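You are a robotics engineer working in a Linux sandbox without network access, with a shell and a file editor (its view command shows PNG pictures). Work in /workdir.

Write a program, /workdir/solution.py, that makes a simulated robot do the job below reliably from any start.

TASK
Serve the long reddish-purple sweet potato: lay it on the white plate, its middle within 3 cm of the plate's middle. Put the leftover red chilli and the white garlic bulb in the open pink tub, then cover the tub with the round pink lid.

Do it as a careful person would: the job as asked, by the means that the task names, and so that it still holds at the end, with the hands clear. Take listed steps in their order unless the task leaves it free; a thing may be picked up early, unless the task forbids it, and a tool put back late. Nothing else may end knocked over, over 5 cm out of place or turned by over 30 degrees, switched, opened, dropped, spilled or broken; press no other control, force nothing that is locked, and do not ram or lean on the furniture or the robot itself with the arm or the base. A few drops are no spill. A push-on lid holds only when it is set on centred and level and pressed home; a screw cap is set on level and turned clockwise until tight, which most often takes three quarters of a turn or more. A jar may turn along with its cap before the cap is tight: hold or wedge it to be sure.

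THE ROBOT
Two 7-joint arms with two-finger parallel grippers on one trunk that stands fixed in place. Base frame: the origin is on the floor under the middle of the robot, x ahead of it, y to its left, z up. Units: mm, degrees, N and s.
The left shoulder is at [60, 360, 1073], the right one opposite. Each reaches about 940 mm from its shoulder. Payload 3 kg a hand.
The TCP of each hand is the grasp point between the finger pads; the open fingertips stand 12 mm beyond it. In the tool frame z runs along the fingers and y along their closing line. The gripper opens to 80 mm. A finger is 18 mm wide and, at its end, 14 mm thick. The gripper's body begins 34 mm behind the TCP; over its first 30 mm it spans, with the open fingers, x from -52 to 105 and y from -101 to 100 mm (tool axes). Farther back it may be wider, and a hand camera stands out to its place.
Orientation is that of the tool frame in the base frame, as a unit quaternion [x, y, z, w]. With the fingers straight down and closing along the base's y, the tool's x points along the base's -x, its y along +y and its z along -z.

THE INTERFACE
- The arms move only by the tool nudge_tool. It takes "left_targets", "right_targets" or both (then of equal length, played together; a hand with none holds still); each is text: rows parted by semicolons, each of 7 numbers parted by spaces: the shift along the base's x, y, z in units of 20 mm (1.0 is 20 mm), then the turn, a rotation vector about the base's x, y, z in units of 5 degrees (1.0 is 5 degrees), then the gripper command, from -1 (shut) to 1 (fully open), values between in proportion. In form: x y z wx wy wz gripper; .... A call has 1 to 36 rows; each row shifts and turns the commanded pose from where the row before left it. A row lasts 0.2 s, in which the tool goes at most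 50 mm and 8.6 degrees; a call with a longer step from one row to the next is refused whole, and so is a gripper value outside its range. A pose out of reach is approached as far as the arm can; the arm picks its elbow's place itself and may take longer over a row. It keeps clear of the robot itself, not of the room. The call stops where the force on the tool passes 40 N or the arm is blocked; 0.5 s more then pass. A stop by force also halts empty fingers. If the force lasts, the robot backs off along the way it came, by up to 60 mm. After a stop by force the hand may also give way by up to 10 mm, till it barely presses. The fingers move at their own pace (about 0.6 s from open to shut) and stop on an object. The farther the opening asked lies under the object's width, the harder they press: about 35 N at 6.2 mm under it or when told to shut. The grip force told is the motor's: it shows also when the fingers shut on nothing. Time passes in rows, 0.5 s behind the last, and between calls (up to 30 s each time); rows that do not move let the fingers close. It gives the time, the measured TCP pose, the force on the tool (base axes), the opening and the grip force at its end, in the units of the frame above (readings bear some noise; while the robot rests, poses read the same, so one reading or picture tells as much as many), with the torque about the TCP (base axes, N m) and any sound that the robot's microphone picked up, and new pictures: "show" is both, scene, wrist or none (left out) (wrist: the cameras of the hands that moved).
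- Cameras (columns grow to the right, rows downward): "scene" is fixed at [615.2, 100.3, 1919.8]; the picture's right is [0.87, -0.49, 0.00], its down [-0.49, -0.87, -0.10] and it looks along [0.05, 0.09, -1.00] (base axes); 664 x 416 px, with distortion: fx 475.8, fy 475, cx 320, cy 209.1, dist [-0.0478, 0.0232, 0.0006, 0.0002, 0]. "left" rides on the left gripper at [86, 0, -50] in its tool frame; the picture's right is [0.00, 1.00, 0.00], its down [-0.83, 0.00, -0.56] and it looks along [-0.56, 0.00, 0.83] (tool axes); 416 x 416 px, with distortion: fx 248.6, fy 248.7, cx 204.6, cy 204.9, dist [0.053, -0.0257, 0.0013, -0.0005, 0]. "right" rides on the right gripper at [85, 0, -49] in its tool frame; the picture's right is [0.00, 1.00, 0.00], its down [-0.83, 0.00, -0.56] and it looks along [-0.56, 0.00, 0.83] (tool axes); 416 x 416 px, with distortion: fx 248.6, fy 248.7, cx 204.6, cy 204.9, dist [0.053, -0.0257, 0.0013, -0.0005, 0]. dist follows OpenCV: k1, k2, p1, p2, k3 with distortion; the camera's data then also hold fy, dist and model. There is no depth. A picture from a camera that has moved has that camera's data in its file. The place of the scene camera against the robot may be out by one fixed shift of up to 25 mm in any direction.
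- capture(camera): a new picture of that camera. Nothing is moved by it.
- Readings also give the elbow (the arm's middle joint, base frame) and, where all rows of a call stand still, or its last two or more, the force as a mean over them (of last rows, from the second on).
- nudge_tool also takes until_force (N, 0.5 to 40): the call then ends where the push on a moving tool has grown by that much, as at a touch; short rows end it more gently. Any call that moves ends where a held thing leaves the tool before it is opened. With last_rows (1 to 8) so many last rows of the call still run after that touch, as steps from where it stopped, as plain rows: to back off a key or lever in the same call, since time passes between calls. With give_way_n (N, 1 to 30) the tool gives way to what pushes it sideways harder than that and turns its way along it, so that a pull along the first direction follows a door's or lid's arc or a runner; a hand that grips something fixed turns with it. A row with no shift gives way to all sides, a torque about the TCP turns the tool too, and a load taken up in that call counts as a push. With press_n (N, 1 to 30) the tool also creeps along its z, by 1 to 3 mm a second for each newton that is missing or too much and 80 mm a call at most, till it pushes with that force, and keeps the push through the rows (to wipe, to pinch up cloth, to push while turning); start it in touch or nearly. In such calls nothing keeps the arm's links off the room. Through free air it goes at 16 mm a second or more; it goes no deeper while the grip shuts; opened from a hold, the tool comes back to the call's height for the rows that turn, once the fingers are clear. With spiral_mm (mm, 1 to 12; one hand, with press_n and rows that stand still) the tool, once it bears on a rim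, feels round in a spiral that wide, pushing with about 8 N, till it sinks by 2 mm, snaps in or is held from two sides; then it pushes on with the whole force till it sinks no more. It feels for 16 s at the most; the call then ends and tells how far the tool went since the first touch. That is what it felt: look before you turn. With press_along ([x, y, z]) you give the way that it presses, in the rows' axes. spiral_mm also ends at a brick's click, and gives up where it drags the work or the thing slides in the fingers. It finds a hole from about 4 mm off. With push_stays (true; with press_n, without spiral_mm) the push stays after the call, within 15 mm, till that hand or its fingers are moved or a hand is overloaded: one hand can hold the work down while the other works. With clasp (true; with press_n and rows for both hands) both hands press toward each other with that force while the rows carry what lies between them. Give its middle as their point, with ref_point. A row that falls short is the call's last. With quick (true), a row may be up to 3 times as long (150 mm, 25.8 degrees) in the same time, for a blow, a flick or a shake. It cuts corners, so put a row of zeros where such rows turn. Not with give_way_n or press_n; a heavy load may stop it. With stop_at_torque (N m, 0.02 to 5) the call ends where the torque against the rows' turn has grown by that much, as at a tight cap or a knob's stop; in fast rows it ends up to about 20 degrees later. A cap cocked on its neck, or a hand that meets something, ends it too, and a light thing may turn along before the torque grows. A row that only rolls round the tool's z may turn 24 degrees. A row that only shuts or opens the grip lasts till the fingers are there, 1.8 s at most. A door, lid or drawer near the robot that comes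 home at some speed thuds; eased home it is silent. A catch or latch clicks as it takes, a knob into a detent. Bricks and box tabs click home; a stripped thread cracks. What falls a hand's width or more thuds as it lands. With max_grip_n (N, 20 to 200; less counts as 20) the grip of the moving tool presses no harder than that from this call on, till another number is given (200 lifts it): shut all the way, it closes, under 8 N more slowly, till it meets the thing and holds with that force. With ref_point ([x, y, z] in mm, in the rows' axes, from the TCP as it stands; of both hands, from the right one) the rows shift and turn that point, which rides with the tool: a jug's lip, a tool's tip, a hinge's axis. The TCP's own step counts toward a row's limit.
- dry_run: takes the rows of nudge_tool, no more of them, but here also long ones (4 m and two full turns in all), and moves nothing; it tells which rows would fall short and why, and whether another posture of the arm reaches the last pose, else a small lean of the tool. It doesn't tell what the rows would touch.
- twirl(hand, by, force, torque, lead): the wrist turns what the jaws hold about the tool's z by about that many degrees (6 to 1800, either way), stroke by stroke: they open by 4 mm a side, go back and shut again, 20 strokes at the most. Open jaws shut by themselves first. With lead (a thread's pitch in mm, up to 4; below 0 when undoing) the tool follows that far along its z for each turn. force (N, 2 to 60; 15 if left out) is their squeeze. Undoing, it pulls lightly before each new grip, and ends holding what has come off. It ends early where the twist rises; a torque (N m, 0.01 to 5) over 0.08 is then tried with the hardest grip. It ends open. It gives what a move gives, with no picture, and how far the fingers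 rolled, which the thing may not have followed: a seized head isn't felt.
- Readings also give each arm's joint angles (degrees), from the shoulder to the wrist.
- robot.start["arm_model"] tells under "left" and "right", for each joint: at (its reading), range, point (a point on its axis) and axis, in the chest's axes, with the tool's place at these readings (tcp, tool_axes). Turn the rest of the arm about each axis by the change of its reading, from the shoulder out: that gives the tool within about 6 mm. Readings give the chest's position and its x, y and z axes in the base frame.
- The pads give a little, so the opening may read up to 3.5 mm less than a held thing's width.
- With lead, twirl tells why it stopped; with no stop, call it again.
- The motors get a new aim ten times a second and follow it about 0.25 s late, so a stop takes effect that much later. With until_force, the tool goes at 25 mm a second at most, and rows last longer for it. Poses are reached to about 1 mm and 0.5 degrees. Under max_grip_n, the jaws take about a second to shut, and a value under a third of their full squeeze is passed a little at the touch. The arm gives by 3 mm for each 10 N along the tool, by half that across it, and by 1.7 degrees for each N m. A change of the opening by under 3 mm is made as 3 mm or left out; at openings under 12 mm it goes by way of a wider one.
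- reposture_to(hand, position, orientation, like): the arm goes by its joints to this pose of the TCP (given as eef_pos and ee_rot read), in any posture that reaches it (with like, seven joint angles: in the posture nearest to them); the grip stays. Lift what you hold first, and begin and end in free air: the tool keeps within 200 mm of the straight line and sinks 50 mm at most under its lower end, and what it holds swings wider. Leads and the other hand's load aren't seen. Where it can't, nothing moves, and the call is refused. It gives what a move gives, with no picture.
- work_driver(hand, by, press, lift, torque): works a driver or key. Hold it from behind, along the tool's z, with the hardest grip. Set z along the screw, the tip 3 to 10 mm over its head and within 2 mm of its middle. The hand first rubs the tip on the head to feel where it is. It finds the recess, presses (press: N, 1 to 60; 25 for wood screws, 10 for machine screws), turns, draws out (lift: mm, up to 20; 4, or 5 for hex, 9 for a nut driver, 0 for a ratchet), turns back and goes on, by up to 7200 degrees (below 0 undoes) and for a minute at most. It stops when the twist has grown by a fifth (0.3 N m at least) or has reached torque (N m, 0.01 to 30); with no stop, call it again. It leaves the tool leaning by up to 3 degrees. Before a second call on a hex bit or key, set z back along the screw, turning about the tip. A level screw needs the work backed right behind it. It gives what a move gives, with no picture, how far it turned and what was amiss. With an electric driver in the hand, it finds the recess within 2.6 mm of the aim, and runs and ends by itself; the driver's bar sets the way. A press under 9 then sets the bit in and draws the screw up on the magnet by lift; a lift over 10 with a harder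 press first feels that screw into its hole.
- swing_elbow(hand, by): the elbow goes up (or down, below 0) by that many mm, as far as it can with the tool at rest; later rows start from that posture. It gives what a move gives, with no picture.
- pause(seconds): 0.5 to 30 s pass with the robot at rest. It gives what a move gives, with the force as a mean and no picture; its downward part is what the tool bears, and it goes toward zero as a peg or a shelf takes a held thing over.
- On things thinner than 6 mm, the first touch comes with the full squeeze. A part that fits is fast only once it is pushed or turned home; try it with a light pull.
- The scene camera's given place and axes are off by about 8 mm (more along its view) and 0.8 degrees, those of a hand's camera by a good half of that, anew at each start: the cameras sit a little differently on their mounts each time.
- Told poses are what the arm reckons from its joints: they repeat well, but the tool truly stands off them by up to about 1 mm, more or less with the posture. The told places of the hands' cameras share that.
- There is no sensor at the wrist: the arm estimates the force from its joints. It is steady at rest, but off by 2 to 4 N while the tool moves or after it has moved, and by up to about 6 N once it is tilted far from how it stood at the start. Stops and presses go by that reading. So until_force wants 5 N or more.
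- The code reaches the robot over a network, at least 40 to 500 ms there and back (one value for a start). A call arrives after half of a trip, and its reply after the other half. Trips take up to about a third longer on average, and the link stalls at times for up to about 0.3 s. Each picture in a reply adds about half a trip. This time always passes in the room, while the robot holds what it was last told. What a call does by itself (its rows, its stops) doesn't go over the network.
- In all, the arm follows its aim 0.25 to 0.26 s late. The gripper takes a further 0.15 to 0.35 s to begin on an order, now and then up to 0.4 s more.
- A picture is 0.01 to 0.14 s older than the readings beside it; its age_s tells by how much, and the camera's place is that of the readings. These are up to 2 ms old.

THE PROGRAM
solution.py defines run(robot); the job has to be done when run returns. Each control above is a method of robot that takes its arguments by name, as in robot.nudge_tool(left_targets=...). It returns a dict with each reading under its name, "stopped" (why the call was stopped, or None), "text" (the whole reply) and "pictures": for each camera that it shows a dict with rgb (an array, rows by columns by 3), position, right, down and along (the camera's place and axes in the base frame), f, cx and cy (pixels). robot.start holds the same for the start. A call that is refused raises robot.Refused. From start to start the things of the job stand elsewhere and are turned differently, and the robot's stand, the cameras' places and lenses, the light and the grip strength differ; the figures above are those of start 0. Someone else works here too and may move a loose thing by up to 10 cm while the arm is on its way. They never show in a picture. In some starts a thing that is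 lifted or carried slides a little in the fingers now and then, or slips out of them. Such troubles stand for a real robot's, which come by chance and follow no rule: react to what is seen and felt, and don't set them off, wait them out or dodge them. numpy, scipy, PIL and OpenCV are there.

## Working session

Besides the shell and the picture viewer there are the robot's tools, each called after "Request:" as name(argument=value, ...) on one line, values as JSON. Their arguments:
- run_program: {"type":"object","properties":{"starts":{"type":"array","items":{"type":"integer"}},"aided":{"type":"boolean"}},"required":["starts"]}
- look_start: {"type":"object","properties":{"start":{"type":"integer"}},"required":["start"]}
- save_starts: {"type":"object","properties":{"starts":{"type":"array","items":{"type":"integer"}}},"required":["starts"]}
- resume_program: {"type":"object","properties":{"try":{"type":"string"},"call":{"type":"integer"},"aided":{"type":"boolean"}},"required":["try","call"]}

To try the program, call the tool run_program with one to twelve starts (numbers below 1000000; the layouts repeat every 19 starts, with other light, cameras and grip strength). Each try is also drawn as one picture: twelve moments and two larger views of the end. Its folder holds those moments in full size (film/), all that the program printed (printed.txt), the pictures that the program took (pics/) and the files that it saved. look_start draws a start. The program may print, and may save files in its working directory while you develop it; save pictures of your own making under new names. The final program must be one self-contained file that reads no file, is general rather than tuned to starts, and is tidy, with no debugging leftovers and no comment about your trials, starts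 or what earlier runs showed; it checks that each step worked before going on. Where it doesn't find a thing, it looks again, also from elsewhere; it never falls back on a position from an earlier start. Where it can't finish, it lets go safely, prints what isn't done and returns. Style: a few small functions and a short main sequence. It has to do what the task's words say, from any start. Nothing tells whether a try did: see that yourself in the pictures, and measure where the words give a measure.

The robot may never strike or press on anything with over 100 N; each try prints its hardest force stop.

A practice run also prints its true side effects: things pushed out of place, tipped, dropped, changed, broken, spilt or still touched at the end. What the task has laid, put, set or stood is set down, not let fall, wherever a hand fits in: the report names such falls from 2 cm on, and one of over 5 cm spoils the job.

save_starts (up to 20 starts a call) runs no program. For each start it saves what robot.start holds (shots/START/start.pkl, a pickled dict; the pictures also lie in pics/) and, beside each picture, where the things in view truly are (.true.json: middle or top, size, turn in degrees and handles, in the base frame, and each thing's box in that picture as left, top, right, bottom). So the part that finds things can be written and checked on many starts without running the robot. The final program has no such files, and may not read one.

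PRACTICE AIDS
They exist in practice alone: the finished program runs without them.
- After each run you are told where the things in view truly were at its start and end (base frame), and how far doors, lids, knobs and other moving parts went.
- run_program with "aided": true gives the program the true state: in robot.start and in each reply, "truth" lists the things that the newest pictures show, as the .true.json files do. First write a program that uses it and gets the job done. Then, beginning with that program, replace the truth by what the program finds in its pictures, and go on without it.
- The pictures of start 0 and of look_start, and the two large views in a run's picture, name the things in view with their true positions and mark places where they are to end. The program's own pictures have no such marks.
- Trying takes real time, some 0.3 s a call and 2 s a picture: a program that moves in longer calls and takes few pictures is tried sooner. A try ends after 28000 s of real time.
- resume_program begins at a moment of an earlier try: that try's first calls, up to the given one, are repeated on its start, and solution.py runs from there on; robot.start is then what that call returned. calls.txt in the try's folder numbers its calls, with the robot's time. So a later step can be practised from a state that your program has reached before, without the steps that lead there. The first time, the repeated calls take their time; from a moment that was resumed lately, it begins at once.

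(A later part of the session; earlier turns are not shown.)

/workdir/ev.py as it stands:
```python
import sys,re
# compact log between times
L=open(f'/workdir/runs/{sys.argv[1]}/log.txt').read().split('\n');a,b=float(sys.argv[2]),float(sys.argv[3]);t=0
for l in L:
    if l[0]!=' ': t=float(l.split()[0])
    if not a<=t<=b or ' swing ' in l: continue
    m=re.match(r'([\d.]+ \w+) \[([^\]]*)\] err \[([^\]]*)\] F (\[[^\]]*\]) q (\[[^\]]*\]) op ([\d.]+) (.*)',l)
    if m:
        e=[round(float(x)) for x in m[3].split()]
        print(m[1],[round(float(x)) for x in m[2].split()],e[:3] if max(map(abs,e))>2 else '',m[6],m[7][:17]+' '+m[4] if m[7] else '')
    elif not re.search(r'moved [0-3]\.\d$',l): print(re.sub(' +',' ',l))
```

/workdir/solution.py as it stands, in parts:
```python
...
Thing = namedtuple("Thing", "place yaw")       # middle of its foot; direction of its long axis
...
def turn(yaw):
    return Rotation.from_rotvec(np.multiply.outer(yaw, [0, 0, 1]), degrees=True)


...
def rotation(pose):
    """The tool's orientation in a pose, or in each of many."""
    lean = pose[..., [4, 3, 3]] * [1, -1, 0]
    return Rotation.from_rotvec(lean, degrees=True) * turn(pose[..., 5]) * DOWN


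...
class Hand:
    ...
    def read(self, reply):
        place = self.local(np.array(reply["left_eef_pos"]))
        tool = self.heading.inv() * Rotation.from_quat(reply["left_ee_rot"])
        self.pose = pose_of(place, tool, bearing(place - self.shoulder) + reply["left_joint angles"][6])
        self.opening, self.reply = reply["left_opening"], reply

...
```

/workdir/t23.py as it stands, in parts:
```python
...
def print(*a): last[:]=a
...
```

```bash
cd /workdir && python3 ev.py 032_start79 60 310
```

```text
62.0 move [100, 506, 20, 1, 0, -174]  72.1 
64.6 grip [100, 506, 20, 1, 0, -174]  45.8 
66.0 move [101, 495, 40, 1, 0, -174]  45.8 
 ROUTE [[64.0, 428.0, 91.0, 10.0, 6.0, -174.0], [68.0, 226.0, 77.0, 1.0, 0.0, -174.0], [99.0, 175.0, 69.0, 1.0, 0.0, -174.0]]
72.0 move [99, 175, 68, 1, 0, -174]  45.8 
 PIC 7 left
74.9 move [100, 175, 69, 1, 1, -174]  45.8 
78.0 move [100, 175, 24, 1, 0, -174] [0, 1, 12] 45.8 stopped in row 12 [0.5, 1.7, 1.0]
79.3 move [99, 175, 24, 1, 0, -174] [0, 1, 12] 45.8 stopped in row 2  [1.0, 2.4, 0.8]
80.2 move [99, 175, 26, 1, 0, -174]  45.8 
82.0 grip [100, 175, 26, 1, 0, -174]  67.5 
83.8 move [99, 175, 96, 1, 0, -174]  67.5 
 ROUTE [[24.0, 207.0, 256.0, 31.0, -11.0, -194.0]]
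85.9 move [24, 208, 256, 31, -11, -195]  67.5 
 PIC 8 left
91.8 grip [24, 207, 256, 31, -11, -194]  0.0 
 ROUTE [[273.0, 165.0, 182.0, 7.0, -3.0, -182.0]]
94.5 move [272, 165, 182, 7, -3, -182]  0.0 
 PIC 9 left
 ROUTE [[255.0, 183.0, 248.0, 34.0, -7.0, -188.0]]
97.8 move [255, 182, 247, 34, -7, -188]  0.0 
101.1 grip [255, 183, 247, 34, -7, -188]  80.1 
 PIC 10 left
 tub [299.6 191.8 0. ] 0 moved 52.3
106.3 grip [255, 183, 248, 34, -7, -188]  0.0 
 ROUTE [[232.0, 197.0, 182.0, 0.0, -0.0, -180.0]]
108.3 move [231, 197, 183, 1, 0, -180]  0.0 
 PIC 11 left
110.8 move [232, 197, 182, 0, 0, -180]  0.0 
114.4 move [232, 197, 112, 0, 0, -180]  0.0 
117.0 move [187, 201, 112, 0, 0, -180]  0.0 
118.0 move [199, 200, 113, 0, 0, -180]  0.0 
119.7 move [199, 201, 182, 0, 0, -180]  0.0 
 ROUTE [[220.0, 214.0, 253.0, 33.0, -7.0, -187.0]]
121.6 move [220, 214, 253, 33, -7, -187]  0.0 
124.8 grip [220, 214, 252, 33, -7, -187]  80.1 
 PIC 12 left
 tub [275.6 202.8 0. ] 0 moved 26.4
129.5 grip [220, 214, 252, 33, -7, -187]  39.9 
 ROUTE [[181.0, 250.0, 225.0, 26.0, -6.0, -166.0], [93.0, 350.0, 129.0, 9.0, -12.0, -101.0], [64.0, 398.0, 84.0, 3.0, -14.0, -77.0]]
134.0 move [137, 299, 177, 17, -9, -133]  39.9 
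137.7 move [64, 397, 84, 4, -14, -77]  39.9 
 PIC 13 left
140.2 move [64, 396, 84, 3, -13, -78]  39.9 
144.0 move [64, 397, 14, 3, -14, -77]  39.5 
146.6 grip [64, 397, 14, 3, -14, -77]  14.0 
148.0 move [64, 397, 33, 3, -14, -77]  14.0 
 ROUTE [[45.0, 395.0, 60.0, 11.0, -21.0, -88.0], [202.0, 249.0, 220.0, 17.0, 19.0, -161.0], [300.0, 241.0, 196.0, 20.0, 27.0, -182.0]]
153.9 move [136, 310, 153, 15, 3, -130]  14.0 
157.8 move [300, 240, 197, 21, 27, -182]  14.0 
 PIC 14 left
160.4 move [301, 241, 195, 20, 27, -182]  14.0 
166.8 move [300, 241, 60, 20, 27, -181]  14.0 
 REL
168.5 grip [300, 241, 60, 21, 28, -181]  22.0 
170.5 grip [300, 242, 60, 20, 27, -181]  5.2 
174.1 move [301, 241, 194, 21, 27, -182]  5.2 
 ROUTE [[195.0, 226.0, 256.0, 33.0, -7.0, -187.0]]
176.4 move [194, 225, 256, 33, -7, -187]  5.2 
179.7 grip [195, 226, 256, 33, -7, -187]  80.1 
 PIC 15 left
 chilli [302.6 249.2 0. ] 167 moved 53.7
184.0 grip [195, 226, 256, 33, -7, -187]  71.0 
 ROUTE [[195.0, 295.0, 227.0, 30.0, -5.0, -182.0], [238.0, 503.0, 128.0, 5.0, -1.0, -161.0], [282.0, 505.0, 91.0, 0.0, 0.0, -156.0]]
189.2 move [282, 505, 92, 0, 0, -156]  71.0 
 PIC 16 left
191.7 move [282, 507, 92, 0, 0, -156]  71.0 
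195.5 move [282, 508, 20, 0, 0, -156]  71.0 
197.8 grip [282, 508, 21, 0, 0, -156]  49.7 
199.2 move [282, 495, 41, 0, 0, -156]  49.7 
 ROUTE [[221.0, 490.0, 154.0, 17.0, 0.0, -173.0], [274.0, 331.0, 190.0, 19.0, 23.0, -207.0], [294.0, 244.0, 190.0, 20.0, 24.0, -209.0]]
204.8 move [244, 424, 170, 18, 10, -187]  49.7 
208.3 move [294, 244, 189, 20, 24, -208]  49.7 
 PIC 17 left
210.9 move [294, 245, 190, 20, 24, -209]  49.7 
217.5 move [295, 244, 58, 20, 24, -208] [1, 0, 5] 49.7 stopped in row 28 [-1.4, -1.1, 0.7]
218.8 move [294, 244, 58, 20, 24, -208] [0, 0, 5] 49.7 stopped in row 1  [-1.6, 1.3, -1.2]
 REL
220.5 grip [294, 245, 58, 20, 24, -209]  57.7 
222.2 grip [294, 245, 58, 20, 24, -209]  41.6 
225.8 move [294, 243, 190, 20, 24, -208]  41.6 
 ROUTE [[196.0, 224.0, 256.0, 33.0, -7.0, -187.0]]
227.9 move [196, 224, 256, 33, -7, -187]  41.6 
230.8 grip [196, 224, 256, 33, -7, -187]  79.8 
 PIC 18 left
 garlic [318.9 160.1 0. ] 0 moved 59.7
234.5 grip [196, 224, 256, 33, -7, -187]  47.6 
 ROUTE [[233.0, 288.0, 237.0, 35.0, -10.0, -111.0], [322.0, 387.0, 154.0, 36.0, -12.0, 13.0], [416.0, 370.0, 111.0, 37.0, -13.0, 32.0]]
239.3 move [233, 289, 237, 35, -10, -111]  47.6 
243.3 move [288, 348, 186, 36, -12, -35]  47.6 
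248.0 move [416, 370, 112, 37, -13, 32]  47.6 
 PIC 19 left
251.3 move [420, 370, 110, 37, -13, 32]  47.6 
254.8 move [420, 372, 56, 36, -13, 32] [1, 0, 15] 47.6 stopped in row 13 [-0.7, -1.2, 0.3]
256.1 move [420, 372, 56, 37, -12, 32] [1, 1, 14] 47.6 stopped in row 3  [-0.2, -0.1, -0.4]
257.7 grip [421, 371, 58, 37, -12, 32]  57.4 
259.9 move [421, 371, 116, 37, -12, 32]  57.7 
 ROUTE [[406.0, 374.0, 114.0, 44.0, -17.0, 29.0], [223.0, 409.0, 230.0, 38.0, -8.0, -15.0], [296.0, 352.0, 233.0, 43.0, 6.0, -176.0]]
264.9 move [229, 404, 230, 38, -7, -29]  57.7 
269.0 move [263, 378, 232, 41, -1, -102]  57.7 
273.0 move [296, 352, 232, 43, 5, -176]  57.7 
275.7 grip [296, 352, 233, 43, 5, -176]  79.8 
 PIC 20 left
 lid [417.1 376. 0. ] 0 moved 5.8
278.8 grip [296, 352, 233, 43, 5, -176]  79.8 
 ROUTE [[321.0, 338.0, 234.0, 37.0, 10.0, -174.0]]
280.0 move [322, 338, 234, 37, 10, -174]  79.8 
 PIC 21 left
284.3 grip [322, 338, 233, 37, 10, -174]  79.8 
 ROUTE [[320.0, 339.0, 234.0, 37.0, 10.0, -175.0]]
285.3 move [320, 339, 234, 37, 10, -175]  79.8 
 PIC 22 left
289.5 grip [320, 339, 234, 37, 10, -175]  79.8 
 ROUTE [[321.0, 338.0, 234.0, 37.0, 10.0, -174.0]]
290.6 move [321, 338, 234, 37, 10, -174]  79.8 
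 PIC 23 left
294.9 grip [321, 338, 234, 37, 10, -174]  79.8 
 ROUTE [[314.0, 342.0, 234.0, 39.0, 9.0, -177.0]]
295.9 move [314, 341, 233, 39, 9, -176]  79.8 
 PIC 24 left
300.2 grip [314, 342, 234, 39, 9, -176]  79.8 
 ROUTE [[322.0, 338.0, 237.0, 37.0, 10.0, -174.0]]
301.2 move [322, 338, 237, 37, 11, -173]  79.8 
 PIC 25 left
 chilli [296.7 252. 0. ] 171 moved 5.5
```

View /workdir/runs/032_start79/film.png

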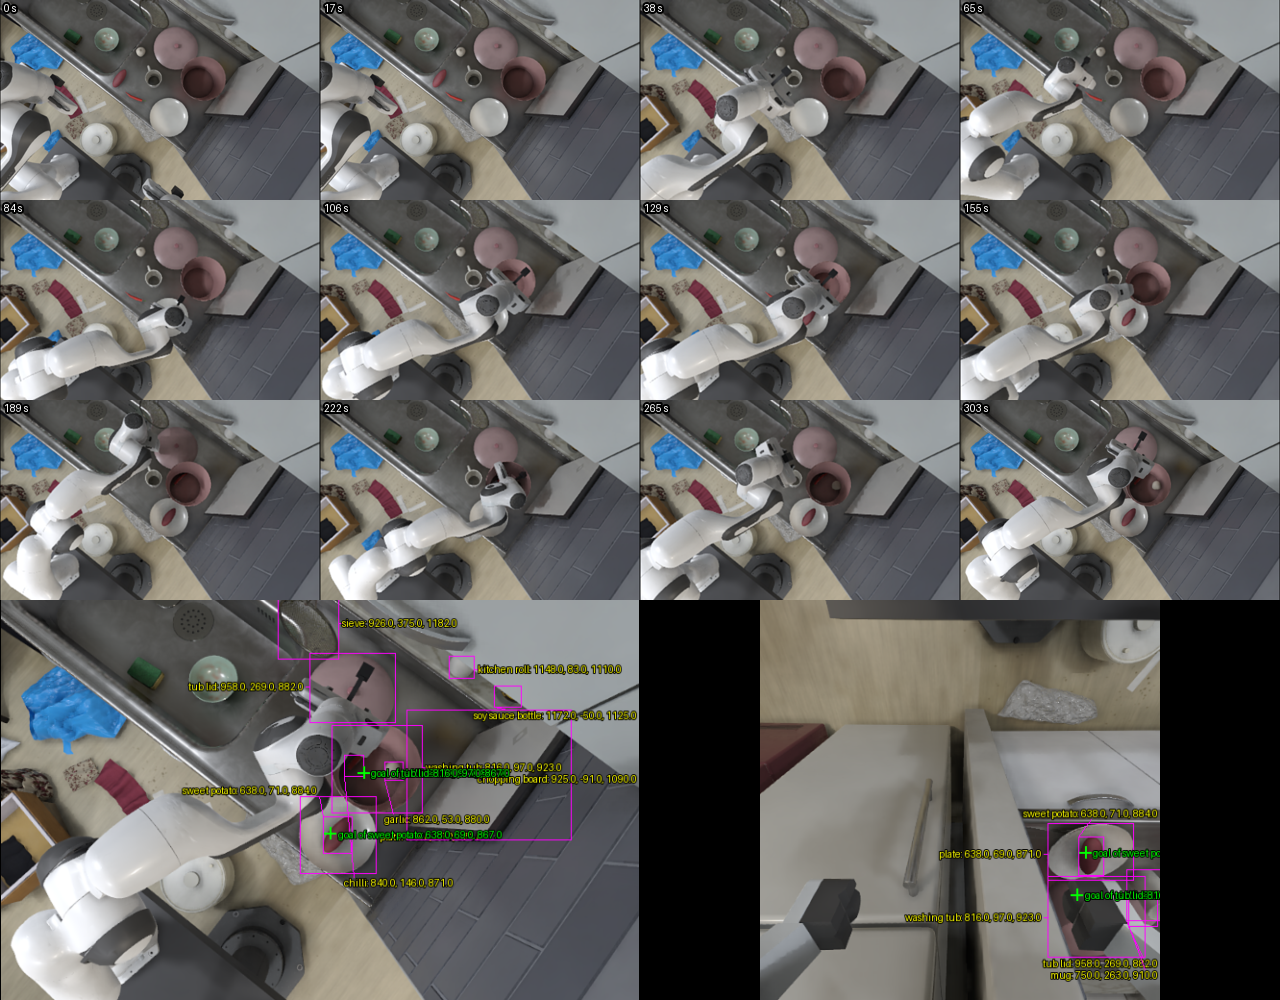

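```bash
cd /workdir && echo "--- 104"; python3 ev.py 032_start104 75 200 | grep -v ROUTE | head -70; echo "--- 030 79"; python3 ev.py 030_start79 75 130 | grep -v ROUTE | head -30; cat runs/032_start79/calls.txt | sed -n 38,62p | cut -c1-200
```

```text
--- 104
76.2 grip [120, 188, 26, 2, 0, -161]  67.6 
77.9 move [119, 187, 96, 2, 0, -161]  67.6 
80.0 move [41, 218, 256, 32, -10, -193]  67.6 
 PIC 8 left
86.1 grip [41, 218, 257, 32, -10, -193]  0.0 
88.6 move [272, 167, 182, 8, -3, -182]  0.0 
 PIC 9 left
90.7 move [272, 166, 181, 8, -3, -181]  0.0 
94.1 move [272, 166, 112, 8, -3, -182]  0.0 
96.8 move [228, 170, 111, 8, -3, -182]  0.0 
97.6 move [240, 170, 113, 8, -3, -182]  0.0 
99.2 move [240, 169, 182, 8, -3, -182]  0.0 
100.9 move [252, 185, 250, 34, -8, -189]  0.0 
103.7 grip [252, 185, 249, 34, -7, -189]  79.8 
 PIC 10 left
 tub [316.5 160.7 0. ] 0 moved 23.6
108.9 grip [252, 185, 249, 34, -7, -189]  0.0 
110.8 move [249, 166, 182, 3, -1, -182]  0.0 
 PIC 11 left
112.8 move [249, 166, 182, 2, -1, -182]  0.0 
116.5 move [249, 167, 111, 2, -1, -182]  0.0 
118.1 move [225, 168, 113, 2, -1, -183]  0.0 
118.9 move [237, 166, 113, 2, -1, -183]  0.0 
120.6 move [237, 166, 182, 2, -1, -183]  0.0 
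122.3 move [237, 187, 254, 33, -8, -189]  0.0 
125.1 grip [237, 187, 254, 33, -8, -189]  80.0 
 PIC 12 left
 tub [312.2 160.2 0. ] -0 moved 4.3
129.5 grip [237, 187, 254, 33, -8, -189]  40.3 
132.1 move [134, 310, 169, 21, -10, -121]  40.3 
135.9 move [31, 434, 85, 9, -11, -52]  40.3 
 PIC 13 left
138.0 move [30, 435, 83, 9, -12, -52]  40.3 
141.4 move [30, 435, 15, 9, -11, -53]  40.3 
143.9 grip [30, 435, 15, 9, -11, -53]  12.5 
145.3 move [50, 435, 36, 9, -11, -53]  12.5 
150.6 move [114, 318, 134, 25, -20, -11]  12.5 
153.9 move [238, 225, 190, 25, -22, 44]  12.3 
157.3 move [352, 135, 200, 28, -25, 94]  12.3 
 PIC 14 left
159.8 move [352, 134, 200, 28, -25, 94]  12.3 
166.1 move [352, 134, 66, 29, -25, 94] [1, -1, 3] 12.3 
 REL
167.9 grip [352, 134, 66, 29, -25, 94]  20.4 
170.8 grip [352, 134, 66, 29, -25, 94]  6.1 
174.4 move [350, 136, 198, 28, -25, 94] [-1, 0, -3] 6.1 
179.0 move [316, 154, 216, 28, -23, 23]  6.1 
182.8 move [282, 168, 236, 30, -17, -53]  6.1 
186.6 move [255, 177, 249, 32, -12, -122]  6.1 
190.3 move [232, 186, 256, 33, -7, -189]  6.1 
193.3 grip [232, 185, 256, 33, -7, -189]  80.0 
 PIC 15 left
 chilli [365.4 157.5 0. ] 73 moved 53.3
196.4 grip [232, 185, 256, 33, -7, -189]  72.0 
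--- 030 79
75.0 move [99, 174, 69, 1, 1, -174]  45.5 
78.0 move [100, 174, 24, 1, 1, -174] [0, 0, 12] 45.5 stopped in row 11 [1.4, 1.5, 0.6]
79.3 move [99, 174, 24, 1, 0, -174] [0, 0, 12] 45.5 stopped in row 3  [0.9, 2.2, 0.5]
80.3 move [99, 174, 26, 1, 0, -174]  45.5 
82.1 grip [99, 174, 26, 1, 0, -174]  67.5 
83.9 move [99, 174, 96, 1, 0, -174]  67.5 
85.9 move [24, 206, 256, 32, -11, -194]  67.5 
 PIC 8 left
89.9 move [254, 184, 247, 34, -7, -188]  67.5 
 PIC 9 left
95.9 grip [254, 183, 248, 34, -7, -188]  0.0 
97.8 move [273, 165, 181, 7, -3, -182]  0.0 
 PIC 10 left
100.4 move [272, 164, 183, 7, -3, -182]  0.0 
104.1 move [272, 166, 112, 7, -3, -181]  0.0 
106.7 move [230, 168, 112, 7, -3, -182]  0.0 
107.7 move [241, 167, 112, 7, -3, -182]  0.0 
109.5 move [241, 167, 182, 7, -3, -182]  0.0 
111.3 move [254, 182, 248, 34, -7, -188]  0.0 
114.6 grip [254, 182, 248, 34, -7, -188]  79.8 
 PIC 11 left
 tub [318.1 159. 0. ] 0 moved 22.1
119.4 grip [254, 182, 248, 34, -7, -188]  39.5 
124.2 move [144, 301, 166, 18, -10, -129]  39.5 
127.7 move [64, 397, 84, 4, -14, -77]  39.5 
 PIC 12 left
 chilli [105.1 332.6 0. ] 106 moved 55.5
38 87.0 s swing_elbow
39 87.2 s capture
40 91.8 s nudge_tool
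41 94.5 s nudge_tool
42 95.6 s swing_elbow
43 95.9 s capture
44 97.8 s nudge_tool
45 98.9 s swing_elbow
46 101.1 s nudge_tool
47 101.4 s capture
48 106.3 s nudge_tool
49 108.3 s nudge_tool
50 109.4 s swing_elbow
51 109.7 s capture
52 110.8 s nudge_tool
53 114.4 s nudge_tool
54 117.0 s nudge_tool
55 118.0 s nudge_tool
56 119.7 s nudge_tool
57 121.6 s nudge_tool
58 122.6 s swing_elbow
59 124.8 s nudge_tool
60 125.1 s capture
61 129.5 s nudge_tool
62 134.0 s nudge_tool
```

```bash
cd /workdir && python3 ev.py 032_start103 75 215 | grep -v ROUTE; ls runs/032_start79 runs/032_start79/film; grep -l "pushed out of place" -r runs/*/ --include=*.txt 2>/dev/null | head
```

```text
80.0 move [115, 188, 70, -2, -3, -50]  45.1 
 PIC 7 left
82.7 move [115, 187, 70, -2, -3, -50]  45.1 
85.7 move [115, 188, 24, -3, -4, -50] [0, 0, 12] 44.9 stopped in row 12 [-0.9, -0.4, -2.4]
86.8 move [115, 188, 23, -3, -4, -50] [0, 0, 12] 44.9 stopped in row 2  [-1.2, -0.2, -0.5]
87.7 move [115, 188, 25, -3, -4, -50]  44.9 
89.3 grip [115, 188, 25, -3, -3, -50]  67.1 
90.9 move [114, 188, 96, -3, -3, -50]  67.1 
96.1 move [90, 181, 197, 9, -6, -124]  67.1 
99.7 move [72, 193, 279, 25, -3, -188]  67.1 
 PIC 8 left
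 potato [120. 183.2 0. ] 129 moved 4.1
104.5 grip [72, 193, 279, 25, -3, -188]  40.0 
109.1 move [82, 298, 233, 10, -15, -134]  40.0 
112.8 move [74, 440, 86, 3, -22, -77]  40.0 
 PIC 9 left
 chilli [ 77. 423.3 0. ] 108 moved 6.6
114.9 move [70, 446, 87, 2, -22, -78]  40.0 
118.5 move [70, 446, 16, 2, -22, -78]  39.8 
121.0 grip [70, 446, 16, 2, -22, -78]  0.0 
122.5 grip [70, 446, 16, 2, -22, -78]  9.9 
124.5 move [69, 446, 76, 2, -22, -78]  9.9 
128.7 move [71, 420, 204, 4, -3, -113]  9.9 
131.5 move [54, 401, 282, 18, 14, -144]  9.9 
134.5 grip [55, 401, 282, 18, 14, -144]  79.7 
 PIC 10 left
 chilli [ 37.1 383.3 0. ] 112 moved 56.5
138.6 grip [55, 401, 282, 18, 14, -144]  39.8 
142.5 move [50, 409, 205, 5, -8, -120]  39.8 
145.5 move [29, 405, 89, -9, -33, -94]  39.8 
 PIC 11 left
 chilli [ 33.2 393.4 0. ] 111 moved 10.8
149.0 grip [29, 405, 89, -9, -33, -94]  39.8 
150.0 move [25, 416, 88, -6, -34, -90]  39.8 
 PIC 12 left
152.1 move [24, 417, 88, -6, -34, -90]  39.8 
155.6 move [23, 417, 19, -6, -34, -89]  39.8 
157.8 grip [23, 417, 19, -6, -34, -89]  11.8 
159.5 move [50, 417, 39, -6, -34, -89]  11.8 
165.2 move [111, 336, 138, 2, -28, -120]  11.6 
168.2 move [200, 255, 196, 9, -6, -162]  11.6 
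171.2 move [333, 202, 209, 17, 12, -204]  11.6 
 PIC 13 left
173.3 move [332, 202, 210, 17, 12, -203]  11.6 
174.7 move [333, 202, 201, 17, 12, -203] [0, 0, 128] 11.6 stopped in row 4  [-0.3, -0.5, 1.2]
180.6 move [333, 202, 74, 17, 12, -204]  11.2 
 REL
182.2 grip [333, 202, 74, 17, 12, -203]  19.2 
184.0 grip [333, 202, 74, 17, 12, -203]  4.6 
187.5 move [332, 202, 209, 17, 12, -203]  4.6 
189.3 move [248, 184, 252, 35, -6, -184]  4.6 
192.2 grip [249, 184, 252, 35, -6, -184]  79.9 
 PIC 14 left
 tub [336.2 166.9 0. ] 0 moved 7.6
 chilli [312.1 189.6 0. ] 24 moved 39.7
195.1 grip [249, 184, 252, 35, -6, -184]  72.0 
200.5 move [280, 507, 91, 0, 0, -154]  72.0 
 PIC 15 left
202.5 move [281, 508, 91, 0, 0, -154]  72.0 
206.2 move [280, 509, 21, 0, 0, -153]  72.0 
208.0 grip [281, 509, 21, 0, 0, -153]  49.8 
209.5 move [282, 495, 41, 0, 0, -153]  49.8 
runs/032_start79:
calls.txt
film
film.png
log.txt
pics
printed.txt
record2.pkl
solution.py

runs/032_start79/film:
00_0s.png
01_17s.png
02_38s.png
03_65s.png
04_84s.png
05_106s.png
06_129s.png
07_155s.png
08_189s.png
09_222s.png
10_265s.png
11_303s.png
```

```bash
cd /workdir && ls runs/032_start103/pics | head -50; cat mont.py; cat src/b_see.py
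```

```text
000_left.json
000_left.png
000_right.json
000_right.png
000_scene.json
000_scene.png
001_scene.json
001_scene.png
004_scene.json
004_scene.png
007_left.json
007_left.png
013_left.json
013_left.png
019_left.json
019_left.png
023_left.json
023_left.png
033_left.json
033_left.png
043_left.json
043_left.png
057_left.json
057_left.png
065_left.json
065_left.png
078_left.json
078_left.png
086_left.json
086_left.png
090_left.json
090_left.png
103_left.json
103_left.png
115_left.json
115_left.png
120_left.json
120_left.png
131_left.json
131_left.png
142_left.json
142_left.png
151_left.json
151_left.png
174_left.json
174_left.png
177_left.json
177_left.png
import sys,glob,os
from PIL import Image, ImageDraw
def mont(files,out,cols=3,scale=1.0):
    ims=[Image.open(f).convert('RGB') for f in files]
    ims=[im.resize((int(im.width*scale),int(im.height*scale)),Image.LANCZOS) for im in ims]
    w=max(i.width for i in ims);h=max(i.height for i in ims)
    W=Image.new('RGB',(w*cols,h*((len(ims)+cols-1)//cols)))
    for k,(f,im) in enumerate(zip(files,ims)):
        ImageDraw.Draw(im).text((4,4),os.path.basename(f),fill=(255,255,0));W.paste(im,(w*(k%cols),h*(k//cols)))
    W.save(out)
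if __name__=='__main__': mont(sys.argv[4:],sys.argv[1],int(sys.argv[2]),float(sys.argv[3]))


# ---------------------------------------------------------------- seeing

# A thing's outline is that of an ellipsoid (a ring if flat): its half axes, the height of its
# middle, the range of its redness, a mix of tones that falls by about one across its edge, and
# the share of that edge that has to be found.
Outline = namedtuple("Outline", "half height redness mix needed")
OUTLINES = {
    "plate": Outline((99.5, 99.5, 0.1), 19, (-0.07, 0.09), (-4, 0, 4), 0.7),
    "tub": Outline((107.5, 107.5, 0.1), 126, (0.2, 0.8), (14, 0, 0), 0.6),
    "lid": Outline((120.5, 120.5, 0.1), 3, (0.08, 0.21), (14, 0, 2), 0.65),
    "mug": Outline((41, 41, 0.1), 100, (-0.07, 0.09), (-6, 0, 6), 0.8),
    "potato": Outline((54, 23, 20), 20, (0.33, 0.7), (5, 0, 0), 0.75),
    "chilli": Outline((43, 8, 7), 7, (0.55, 2), (4, 0, 0), 0.68),
    "garlic": Outline((24.5, 24.5, 20), 18, (-0.04, 0.27), (-3, -12, 5), 0.77),
}
KNOB = Outline((11.5, 11.5, 5), 39, None, (14, 0, 0), None)
FIXED_EDGES = [                                # start, size, and weights for the rise in lightness
    ((6, 0), (0, 270), (-20, 0)), ((6, 270), (0, 270), (-20, 0)),           # front lip
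    ((486, 621), (0, 150), (25, 0)), ((495, 621), (0, 150), (-25, 0)),      # rim behind the sink
    ((129, 540), (270, 0), (0, 70)), ((129, 549), (270, 0), (0, -70)),      # rim beside the sink
    ((216, 36), (84, 0), (0, -25)),                                         # foot of the board
    ((21, -18), (180, 0), (0, -70))]                                        # foot of the wall
LENIENCE = 0.15                                # less of the edge will do near a thing's last place
Sighting = namedtuple("Sighting", "found shown thing")      # shares of the edge: found, and in view
MOUNT_PLAY = np.array([[15, 15, 20, 0.8, 0.8, 0.8],         # likely shift and turn: scene camera,
                       [4, 4, 7, 0.4, 0.4, 0.4]])           # and the hand's


def tones(rgb):
    """A picture as redness, blueness and lightness: log(red / green), log(blue / green), log(green)."""
    red, green, blue = cv2.split(np.log(cv2.GaussianBlur(rgb.astype(np.float32), (0, 0), 0.8) + 4))
    return cv2.merge([red - green, blue - green, green])


def steel_tone(shot):
    """The commonest grey of a picture of the counter; it shows the camera's colour cast."""
    pixels = tones(shot["rgb"])[::4, ::4].reshape(-1, 3)
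    grey = np.median(pixels, axis=0)
    for _ in range(6):
        grey = np.median(pixels[norm((pixels - grey)[:, :2], axis=1) < 0.05], axis=0)
    return grey


def grid(low, high, step, z=0):
    """A table of points in a level rectangle."""
    x, y = np.mgrid[low[0]:high[0]:step, low[1]:high[1]:step]
    return np.dstack([x, y, np.full(x.shape, z)])


class Picture:
    """A picture's tones against those of steel, to be read at points in space."""

    def __init__(self, shot, grey):
        self.lens = np.array([[shot["f"], 0, shot["cx"]], [0, shot["fy"], shot["cy"]], [0, 0, 1]])
        maps = cv2.initUndistortRectifyMap(self.lens, np.array(shot["dist"]), None, self.lens,
                                           shot["rgb"].shape[1::-1], cv2.CV_32F)
        self.tones = cv2.remap(tones(shot["rgb"]) - grey, *maps, cv2.INTER_LINEAR, borderValue=[np.nan] * 3)
        self.place = np.array(shot["position"])
        self.axes = np.array([shot["right"], shot["down"], shot["along"]])

    def reframe(self, heading, origin):
        self.place, self.axes = heading.inv().apply(self.place - origin), heading.inv().apply(self.axes)

    def correct(self, error):
        """Allow for a camera that is shifted and turned on its mount by this much, in its own axes."""
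        self.place = self.place + error[:3] @ self.axes
        self.axes = Rotation.from_rotvec(error[3:] @ self.axes, degrees=True).apply(self.axes)

    def corrected(self, points, error):
        """Where points that were seen at their height would be, were the camera corrected."""
        rays = points - self.place
        shift = error[:3] @ self.axes + np.cross(np.radians(error[3:]) @ self.axes, rays)
        return points + shift - rays * shift[..., 2:] / rays[..., 2:]

    def middle(self):
        """The point of the counter's top that the camera looks at."""
        return self.place - self.axes[2] * self.place[2] / self.axes[2, 2]

    def pixels(self, points):
        spots = np.float32((points - self.place) @ (self.lens @ self.axes).T)
        return spots[..., :2] / spots[..., 2:].clip(1)

    def at(self, points):
        """The tones at a table of points; not a number where a point is out of view."""
        return cv2.remap(self.tones, self.pixels(points), None, cv2.INTER_LINEAR, borderValue=[np.nan] * 3)

    def silhouette(self, outline, places, yaw, count):
        """Points round the outline of a thing at each of the places, and their outward normals."""
        axes, middles = turn(yaw).as_matrix(), places + [0, 0, outline.height]
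        view = unit((self.place - middles) @ axes / outline.half)
        first = unit([1, 0, 0] - view * view[:, :1])
        angles = np.arange(count)[:, None] * 2 * np.pi / count
        ring = np.cos(angles) * first[:, None] + np.sin(angles) * np.cross(view, first)[:, None]
        return middles[:, None] + ring * outline.half @ axes.T, unit(ring / outline.half) @ axes.T

    def guesses(self, outline, near, span, floor):
        """The few places on the counter within span of near at which an outline has most contrast."""
        length, width, _ = outline.half
        step = max(3.7, width / 16)
        places = grid([0.7 * width] * 2, [COUNTER_DEPTH, SINK_EDGE], step, floor).reshape(-1, 3)
        inside = turn(np.arange(0, 360, 45)).apply([0.6 * width, 0, outline.height])
        redness = self.at(places[:, None] + inside)[..., 0]
        alike = ((redness > outline.redness[0]) & (redness < outline.redness[1])).sum(1) >= 4
        places = places[alike & (norm(places[:, :2] - near[:2], axis=1) < span)]
        if not len(places):
            return
        yaws, scores = np.arange(0, 180, 10) if length > width else [0], []
        for yaw in yaws:
            points, normals = self.silhouette(outline, places, yaw, 24)
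            contrast = (self.at(points - step * normals) - self.at(points + step * normals)) @ outline.mix
            scores.append(np.nansum(contrast.clip(-0.3, 1), axis=1) / 24)
        scores = np.array(scores)
        for _ in range(3):
            yaw, best = np.unravel_index(scores.argmax(), scores.shape)
            if scores[yaw, best] > 0.25:
                yield Thing(places[best], yaws[yaw])
            scores[:, norm(places - places[best], axis=1) < 15] = 0

    def fit(self, outline, thing):
        """Draw an outline onto the edges near it, letting it swell or shrink a little."""
        swell = 0
        for span in (9, 6, 4, 4):
            (points,), (normals,) = self.silhouette(outline, thing.place[None], thing.yaw, 90)
            pixel = norm(points - self.place, axis=1).mean() / self.lens[0, 0]
            offsets = swell + np.linspace(-span, span, 41)
            inner, outer = [self.at(points[:, None] + normals[:, None] * way[:, None]) @ outline.mix
                            for way in (offsets - 1.5 * pixel, offsets + 1.5 * pixel)]
            shown, contrast = np.isfinite(inner + outer).all(1), np.nan_to_num(inner - outer)
            edges, strong = offsets[contrast.argmax(1)], shown & (contrast.max(1) > 0.4)
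            lever = np.cross(points - thing.place, normals)[:, 2] * np.pi / 180
            effects = np.c_[normals[:, :2], lever, np.ones(90)][strong]
            change = least_squares(lambda c: np.r_[effects @ c - edges[strong], c / 20, [c[3]] * 6],
                                   [0, 0, 0, swell], loss="cauchy").x
            thing = Thing(thing.place + [*change[:2], 0], thing.yaw + change[2])
            swell = change[3].clip(-4, 4)
        return Sighting((np.abs(effects @ change - edges[strong]) < 2.5).sum() / 90, shown.mean(), thing)

    def with_handle(self, mug):
        """The mug, turned toward the light ridge of its handle; None if that does not show."""
        yaws = np.arange(0, 360, 3)
        spokes = np.stack([turn(yaws).apply([radius, 0, 80]) for radius in (56, 62, 68)], axis=1)
        light = self.at(mug.place + spokes)[..., 2]
        ridge = (light - np.maximum(np.roll(light, 4, 0), np.roll(light, -4, 0))).clip(0, 0.6).sum(1)
        return Thing(mug.place, yaws[ridge.argmax()]) if ridge.max() > 0.7 else None

    def balanced(self, chilli):
        """The chilli, placed at the middle of its red area: its outline tapers at one end."""
        offsets = grid([-72, -16], [73, 17], 1) @ turn(chilli.yaw).as_matrix().T
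        red = self.at(chilli.place + offsets + [0, 0, 7])[..., 0] > 0.42
        _, areas = cv2.connectedComponents(np.uint8(red))
        return Thing(chilli.place + offsets[areas == areas[72, 16]].mean(0), chilli.yaw)

    def search(self, name, last=None, lenience=0):
        """A thing as this picture shows it, near where it was last or anywhere; None if it does not."""
        outline = OUTLINES[name]
        near, span = (last.place, 115) if last else (self.place, np.inf)
        sightings = [self.fit(outline, guess) for floor in ([0, LID_SEAT] if name == "lid" else [0])
                     for guess in self.guesses(outline, near, span, floor)]
        found, shown, thing = max(sightings, key=lambda sighting: sighting.found, default=(0, 0, None))
        if name == "lid" and found > 0.35 and shown < 0.7:
            found, shown, thing = self.fit(KNOB, thing)
        if found < outline.needed - lenience:
            return None
        if name == "mug":
            return self.with_handle(thing)
        return self.balanced(thing) if name == "chilli" else thing

    def agrees(self, name, thing):
        """Whether the part of a thing that is in view lies where it is thought to."""
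        found, shown, fitted = self.fit(OUTLINES[name], thing)
        return found >= 0.45 * shown and norm(fitted.place - thing.place) < 7

    def tub_beside(self, lid):
        """The tub, if from above its mouth shows beside the lid that lies on it; else None."""
        offsets = grid([-230] * 2, [231] * 2, 2)
        radii = norm(offsets, axis=2)
        red = self.at(lid.place + offsets + [0, 0, 3])[..., 0] > 0.2
        mouth = np.float32(radii < OUTLINES["tub"].half[0])
        area = 4 * cv2.filter2D(np.float32(np.where(red, 1, -1) * (radii > 123)), -1, mouth)
        if lid.place[2] and norm((self.place - lid.place)[:2]) < 120 and area.max() > 300:
            return Thing(lid.place * [1, 1, 0] + offsets.reshape(-1, 3)[area.argmax()], 0)
        return None

    def supported(self, name, thing, things):
        """A small thing that was seen as if on the counter, raised onto what is under it."""
        for other, radius, height in SUPPORTS:
            if name in FOODS and other in things and norm((thing.place - things[other].place)[:2]) < radius:
                ray = self.place - thing.place - [0, 0, OUTLINES[name].height]
                return Thing(thing.place + ray * (things[other].place[2] + height) / ray[2], thing.yaw)
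        return thing


def find_counter(picture, headings, play):
    """The counter's heading and front corner: where its fixed edges show, each within play mm."""
    middle, step = picture.middle(), 3

    def slopes(heading, span):
        points = middle + grid([-span] * 2, [span] * 2, step) @ turn(heading).as_matrix().T
        slope = np.dstack(np.gradient(picture.at(points)[..., 2], step))
        return points, np.nan_to_num(slope).clip(-0.05, 0.05)

    def straightness(heading):
        _, slope = slopes(heading, 500)
        return (slope[..., 0].sum(1) ** 2).sum() + (slope[..., 1].sum(0) ** 2).sum()

    heading = max(headings, key=straightness)
    points, slope = slopes(heading, 1100)
    score = 0
    for start, size, lighter in FIXED_EDGES:
        window = tuple(np.array(size[::-1]) // step + 1)
        strength = cv2.blur(slope @ lighter, window, anchor=(0, 0)).clip(-0.5, 1)
        strength = cv2.dilate(strength, np.ones((2 * play // step + 1,) * 2)) + strength / 10
        score = score + np.roll(strength, -np.array(start) // step, (0, 1))
    if score.max() < 4:
        raise Trouble("the counter is not to be seen")
    return turn(heading), points.reshape(-1, 3)[score.argmax()]


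def mount_errors(pictures):
    """The errors of the scene camera (first picture) and the hand's that bring the pictures to agree."""
    seen = [(number, kind, thing.place + [0, 0, OUTLINES[name].height])
            for number, picture in enumerate(pictures) for kind, name in enumerate(OUTLINES)
            if name != "chilli" and (thing := picture.search(name))]

    def misfit(values):
        errors, places = values[:12].reshape(2, 6), values[12:].reshape(-1, 2)
        gaps = [pictures[number].corrected(middle, errors[min(number, 1)])[:2] - places[kind]
                for number, kind, middle in seen]
        return np.r_[np.ravel(gaps), np.ravel(errors / MOUNT_PLAY)]

    rough = least_squares(misfit, np.zeros(12 + 2 * len(OUTLINES)), loss="soft_l1").x
    return least_squares(misfit, rough, loss="cauchy", f_scale=2).x[:12].reshape(2, 6)


class Eye:
    """Takes pictures in the counter's frame, with the cameras' known errors allowed for."""

    def __init__(self, hand):
        self.hand, self.greys = hand, {}
        self.errors = {"scene": np.zeros(6), "left": np.zeros(6)}

    def picture(self, camera="left"):
        hand = self.hand
        shot = hand.robot.capture(camera=camera)["pictures"][camera]
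        note_picture(self, camera, shot) #DBG
        picture = Picture(shot, self.greys.setdefault(camera, steel_tone(shot)))
        picture.reframe(hand.heading, hand.corner)
        picture.correct(self.errors[camera])
        if camera == "left":                   # blank out the fingers
            gap = max(hand.opening / 2 - 4, 0)
            tips = hand.pose[:3] + rotation(hand.pose).apply([[13, -gap, 12], [13, gap, 12]])
            (left, top), (right, _) = picture.pixels(tips).astype(int)
            picture.tones[top:, :left] = picture.tones[top:, right:] = np.nan
        return picture

    def calibrate(self, pictures):
        """Learn the cameras' errors from a scene picture and several of the hand's, and correct these."""
        self.errors["scene"], self.errors["left"] = mount_errors(pictures)
        for number, picture in enumerate(pictures):
            picture.correct(self.errors["left" if number else "scene"])
```

```bash
cd /workdir && P=runs/032_start103/pics; python3 mont.py /tmp/m.png 3 1.0 $P/065_left.png $P/078_left.png $P/086_left.png $P/090_left.png $P/103_left.png $P/115_left.png
```

```text
(no output)
```

View /tmp/m.png

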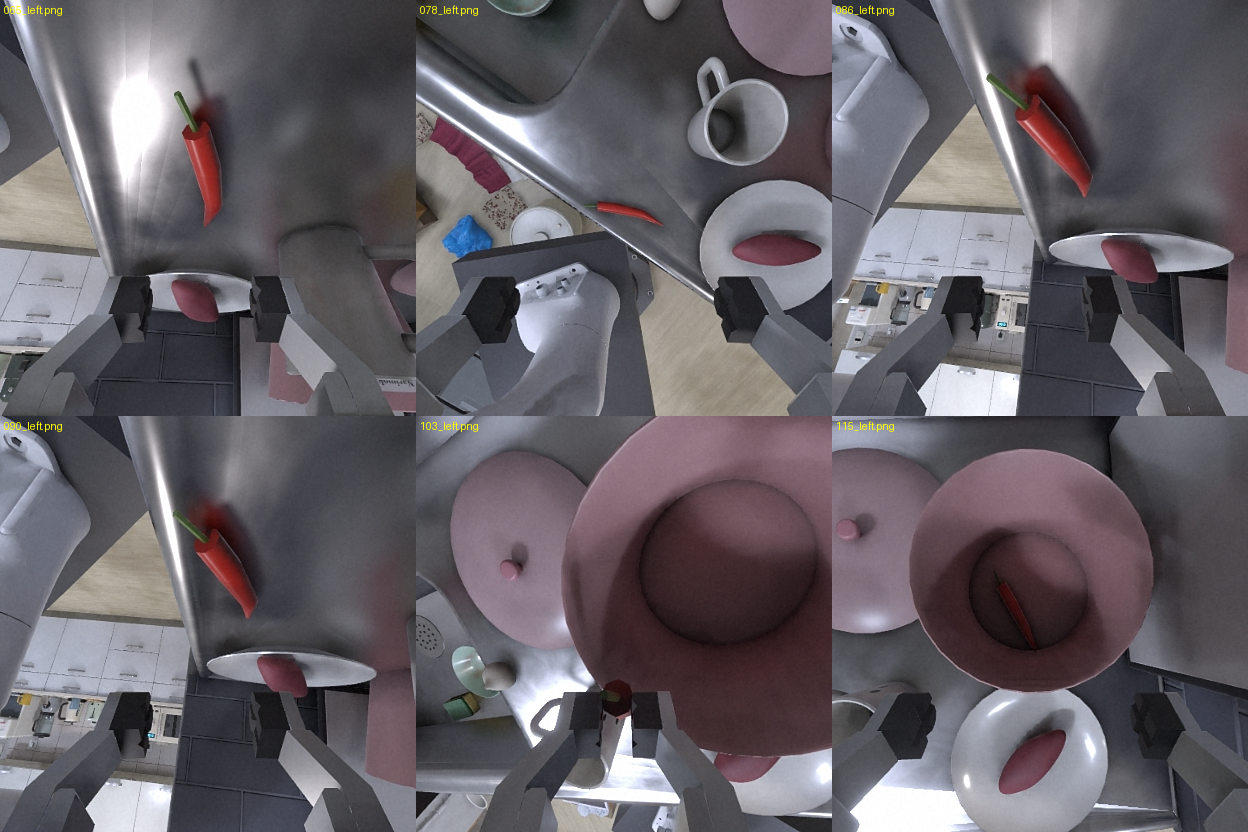

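```bash
cd /workdir && cat > t70.py <<'E'
exec(open('solution.py').read())
def show(grasp,thing,pose,tub):
    grasp,pose=np.array(grasp,float),np.array(pose,float)
    ax=turn(thing.yaw).apply([1,0,0])
    pts=thing.place+[0,0,7]+np.outer([-70,-60,-44,0,44],ax)
    loc=rotation(grasp).inv().apply(pts-grasp[:3]);print('tool',loc)
    w=rotation(pose).apply(loc)+pose[:3]-tub
    for p in w: print(p,'r %.0f wall %.0f'%(norm(p[:2]),78+24.5*p[2]/126))
show([23,417,19,-6,-34,-89],Thing(np.array([33.2,393.4,0]),111),[333,202,74,17,12,-204],np.array([337,159,0]))
E
python3 t70.py; grep -h "REL chilli" runs/02[89]*/printed.txt runs/030*/printed.txt runs/032*/printed.txt | head -50; grep -n "tub\|chilli" runs/032_start103/log.txt | head -40
```

```text
tool [[-68.8  37.8  56.1]
 [-60.9  34.1  51.2]
 [-48.2  28.1  43.4]
 [-13.4  11.8  22.1]
 [ 21.4  -4.5   0.7]]
[-62.3  50.5  -2.4] r 80 wall 78
[-55.4  49.4   4.7] r 74 wall 79
[-44.3  47.7  16.1] r 65 wall 81
[-13.7  42.8  47.3] r 45 wall 87
[16.8 38.  78.6] r 42 wall 93
REL chilli z 65 short 0.1 low 5 mean 33
REL chilli z 61 short -1.9 low -2 mean 28
REL chilli z 62 short -0.4 low 9 mean 34
REL chilli z 68 short 0.5 low 12 mean 38
REL chilli z 62 short -1.5 low 8 mean 34
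REL chilli z 61 short 1.0 low 11 mean 32
REL chilli z 61 short 1.2 low 10 mean 33
REL chilli z 60 short 0.5 low 10 mean 33
REL chilli z 62 short -0.3 low 0 mean 29
REL chilli z 62 short 3.2 low 3 mean 30
REL chilli z 62 short 0.6 low 9 mean 34
REL chilli z 62 short 0.2 low 11 mean 34
REL chilli z 61 short 0.5 low 7 mean 32
REL chilli z 58 short 1.4 low 16 mean 34
REL chilli z 63 short 1.8 low 11 mean 35
REL chilli z 60 short -0.1 low 9 mean 33
REL chilli z 60 short -0.7 low 8 mean 32
REL chilli z 60 short -0.8 low 7 mean 31
REL chilli z 61 short -0.4 low 8 mean 32
REL chilli z 66 short 0.5 low 9 mean 35
REL chilli z 63 short 0.4 low 9 mean 34
REL chilli z 61 short 1.8 low 14 mean 34
REL chilli z 64 short -0.9 low 6 mean 34
REL chilli z 62 short 0.9 low 10 mean 34
REL chilli z 66 short -1.0 low 10 mean 37
REL chilli z 64 short -0.3 low 7 mean 34
REL chilli z 64 short -1.4 low -1 mean 30
REL chilli z 61 short -1.3 low -1 mean 29
REL chilli z 67 short -1.9 low 5 mean 35
REL chilli z 74 short -0.9 low 6 mean 38
REL chilli z 66 short 0.8 low 8 mean 36
REL chilli z 63 short -0.2 low 7 mean 34
REL chilli z 60 short -0.7 low 8 mean 32
23:   tub [339.1 159.6   0. ] 0 moved 0.0
27:   chilli [ 81.8 418.8   0. ] 108 moved 0.0
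30:   tub [338.3 159.6   0. ] 0 moved 0.8
34:   chilli [ 80.5 417.8   0. ] 108 moved 1.6
37:   tub [338.8 160.1   0. ] 0 moved 0.7
41:   chilli [ 81.4 418.    0. ] 108 moved 0.9
43:   tub [338.1 159.6   0. ] -0 moved 0.8
49:   chilli [ 80.5 418.4   0. ] 108 moved 1.0
82:   chilli [ 81.3 418.2   0. ] 108 moved 0.8
91:   chilli [ 77.  423.3   0. ] 108 moved 6.6
105:   chilli [ 37.1 383.3   0. ] 112 moved 56.5
113:   chilli [ 33.2 393.4   0. ] 111 moved 10.8
119:   chilli [ 32.  395.6   0. ] 111 moved 2.5
144:   tub [336.2 166.9   0. ] 0 moved 7.6
146:   chilli [312.1 189.6   0. ] 24 moved 39.7
175:   tub [335.7 168.2   0. ] 0 moved 1.4
178:   chilli [296.7 184.9   0. ] 23 moved 15.8
```

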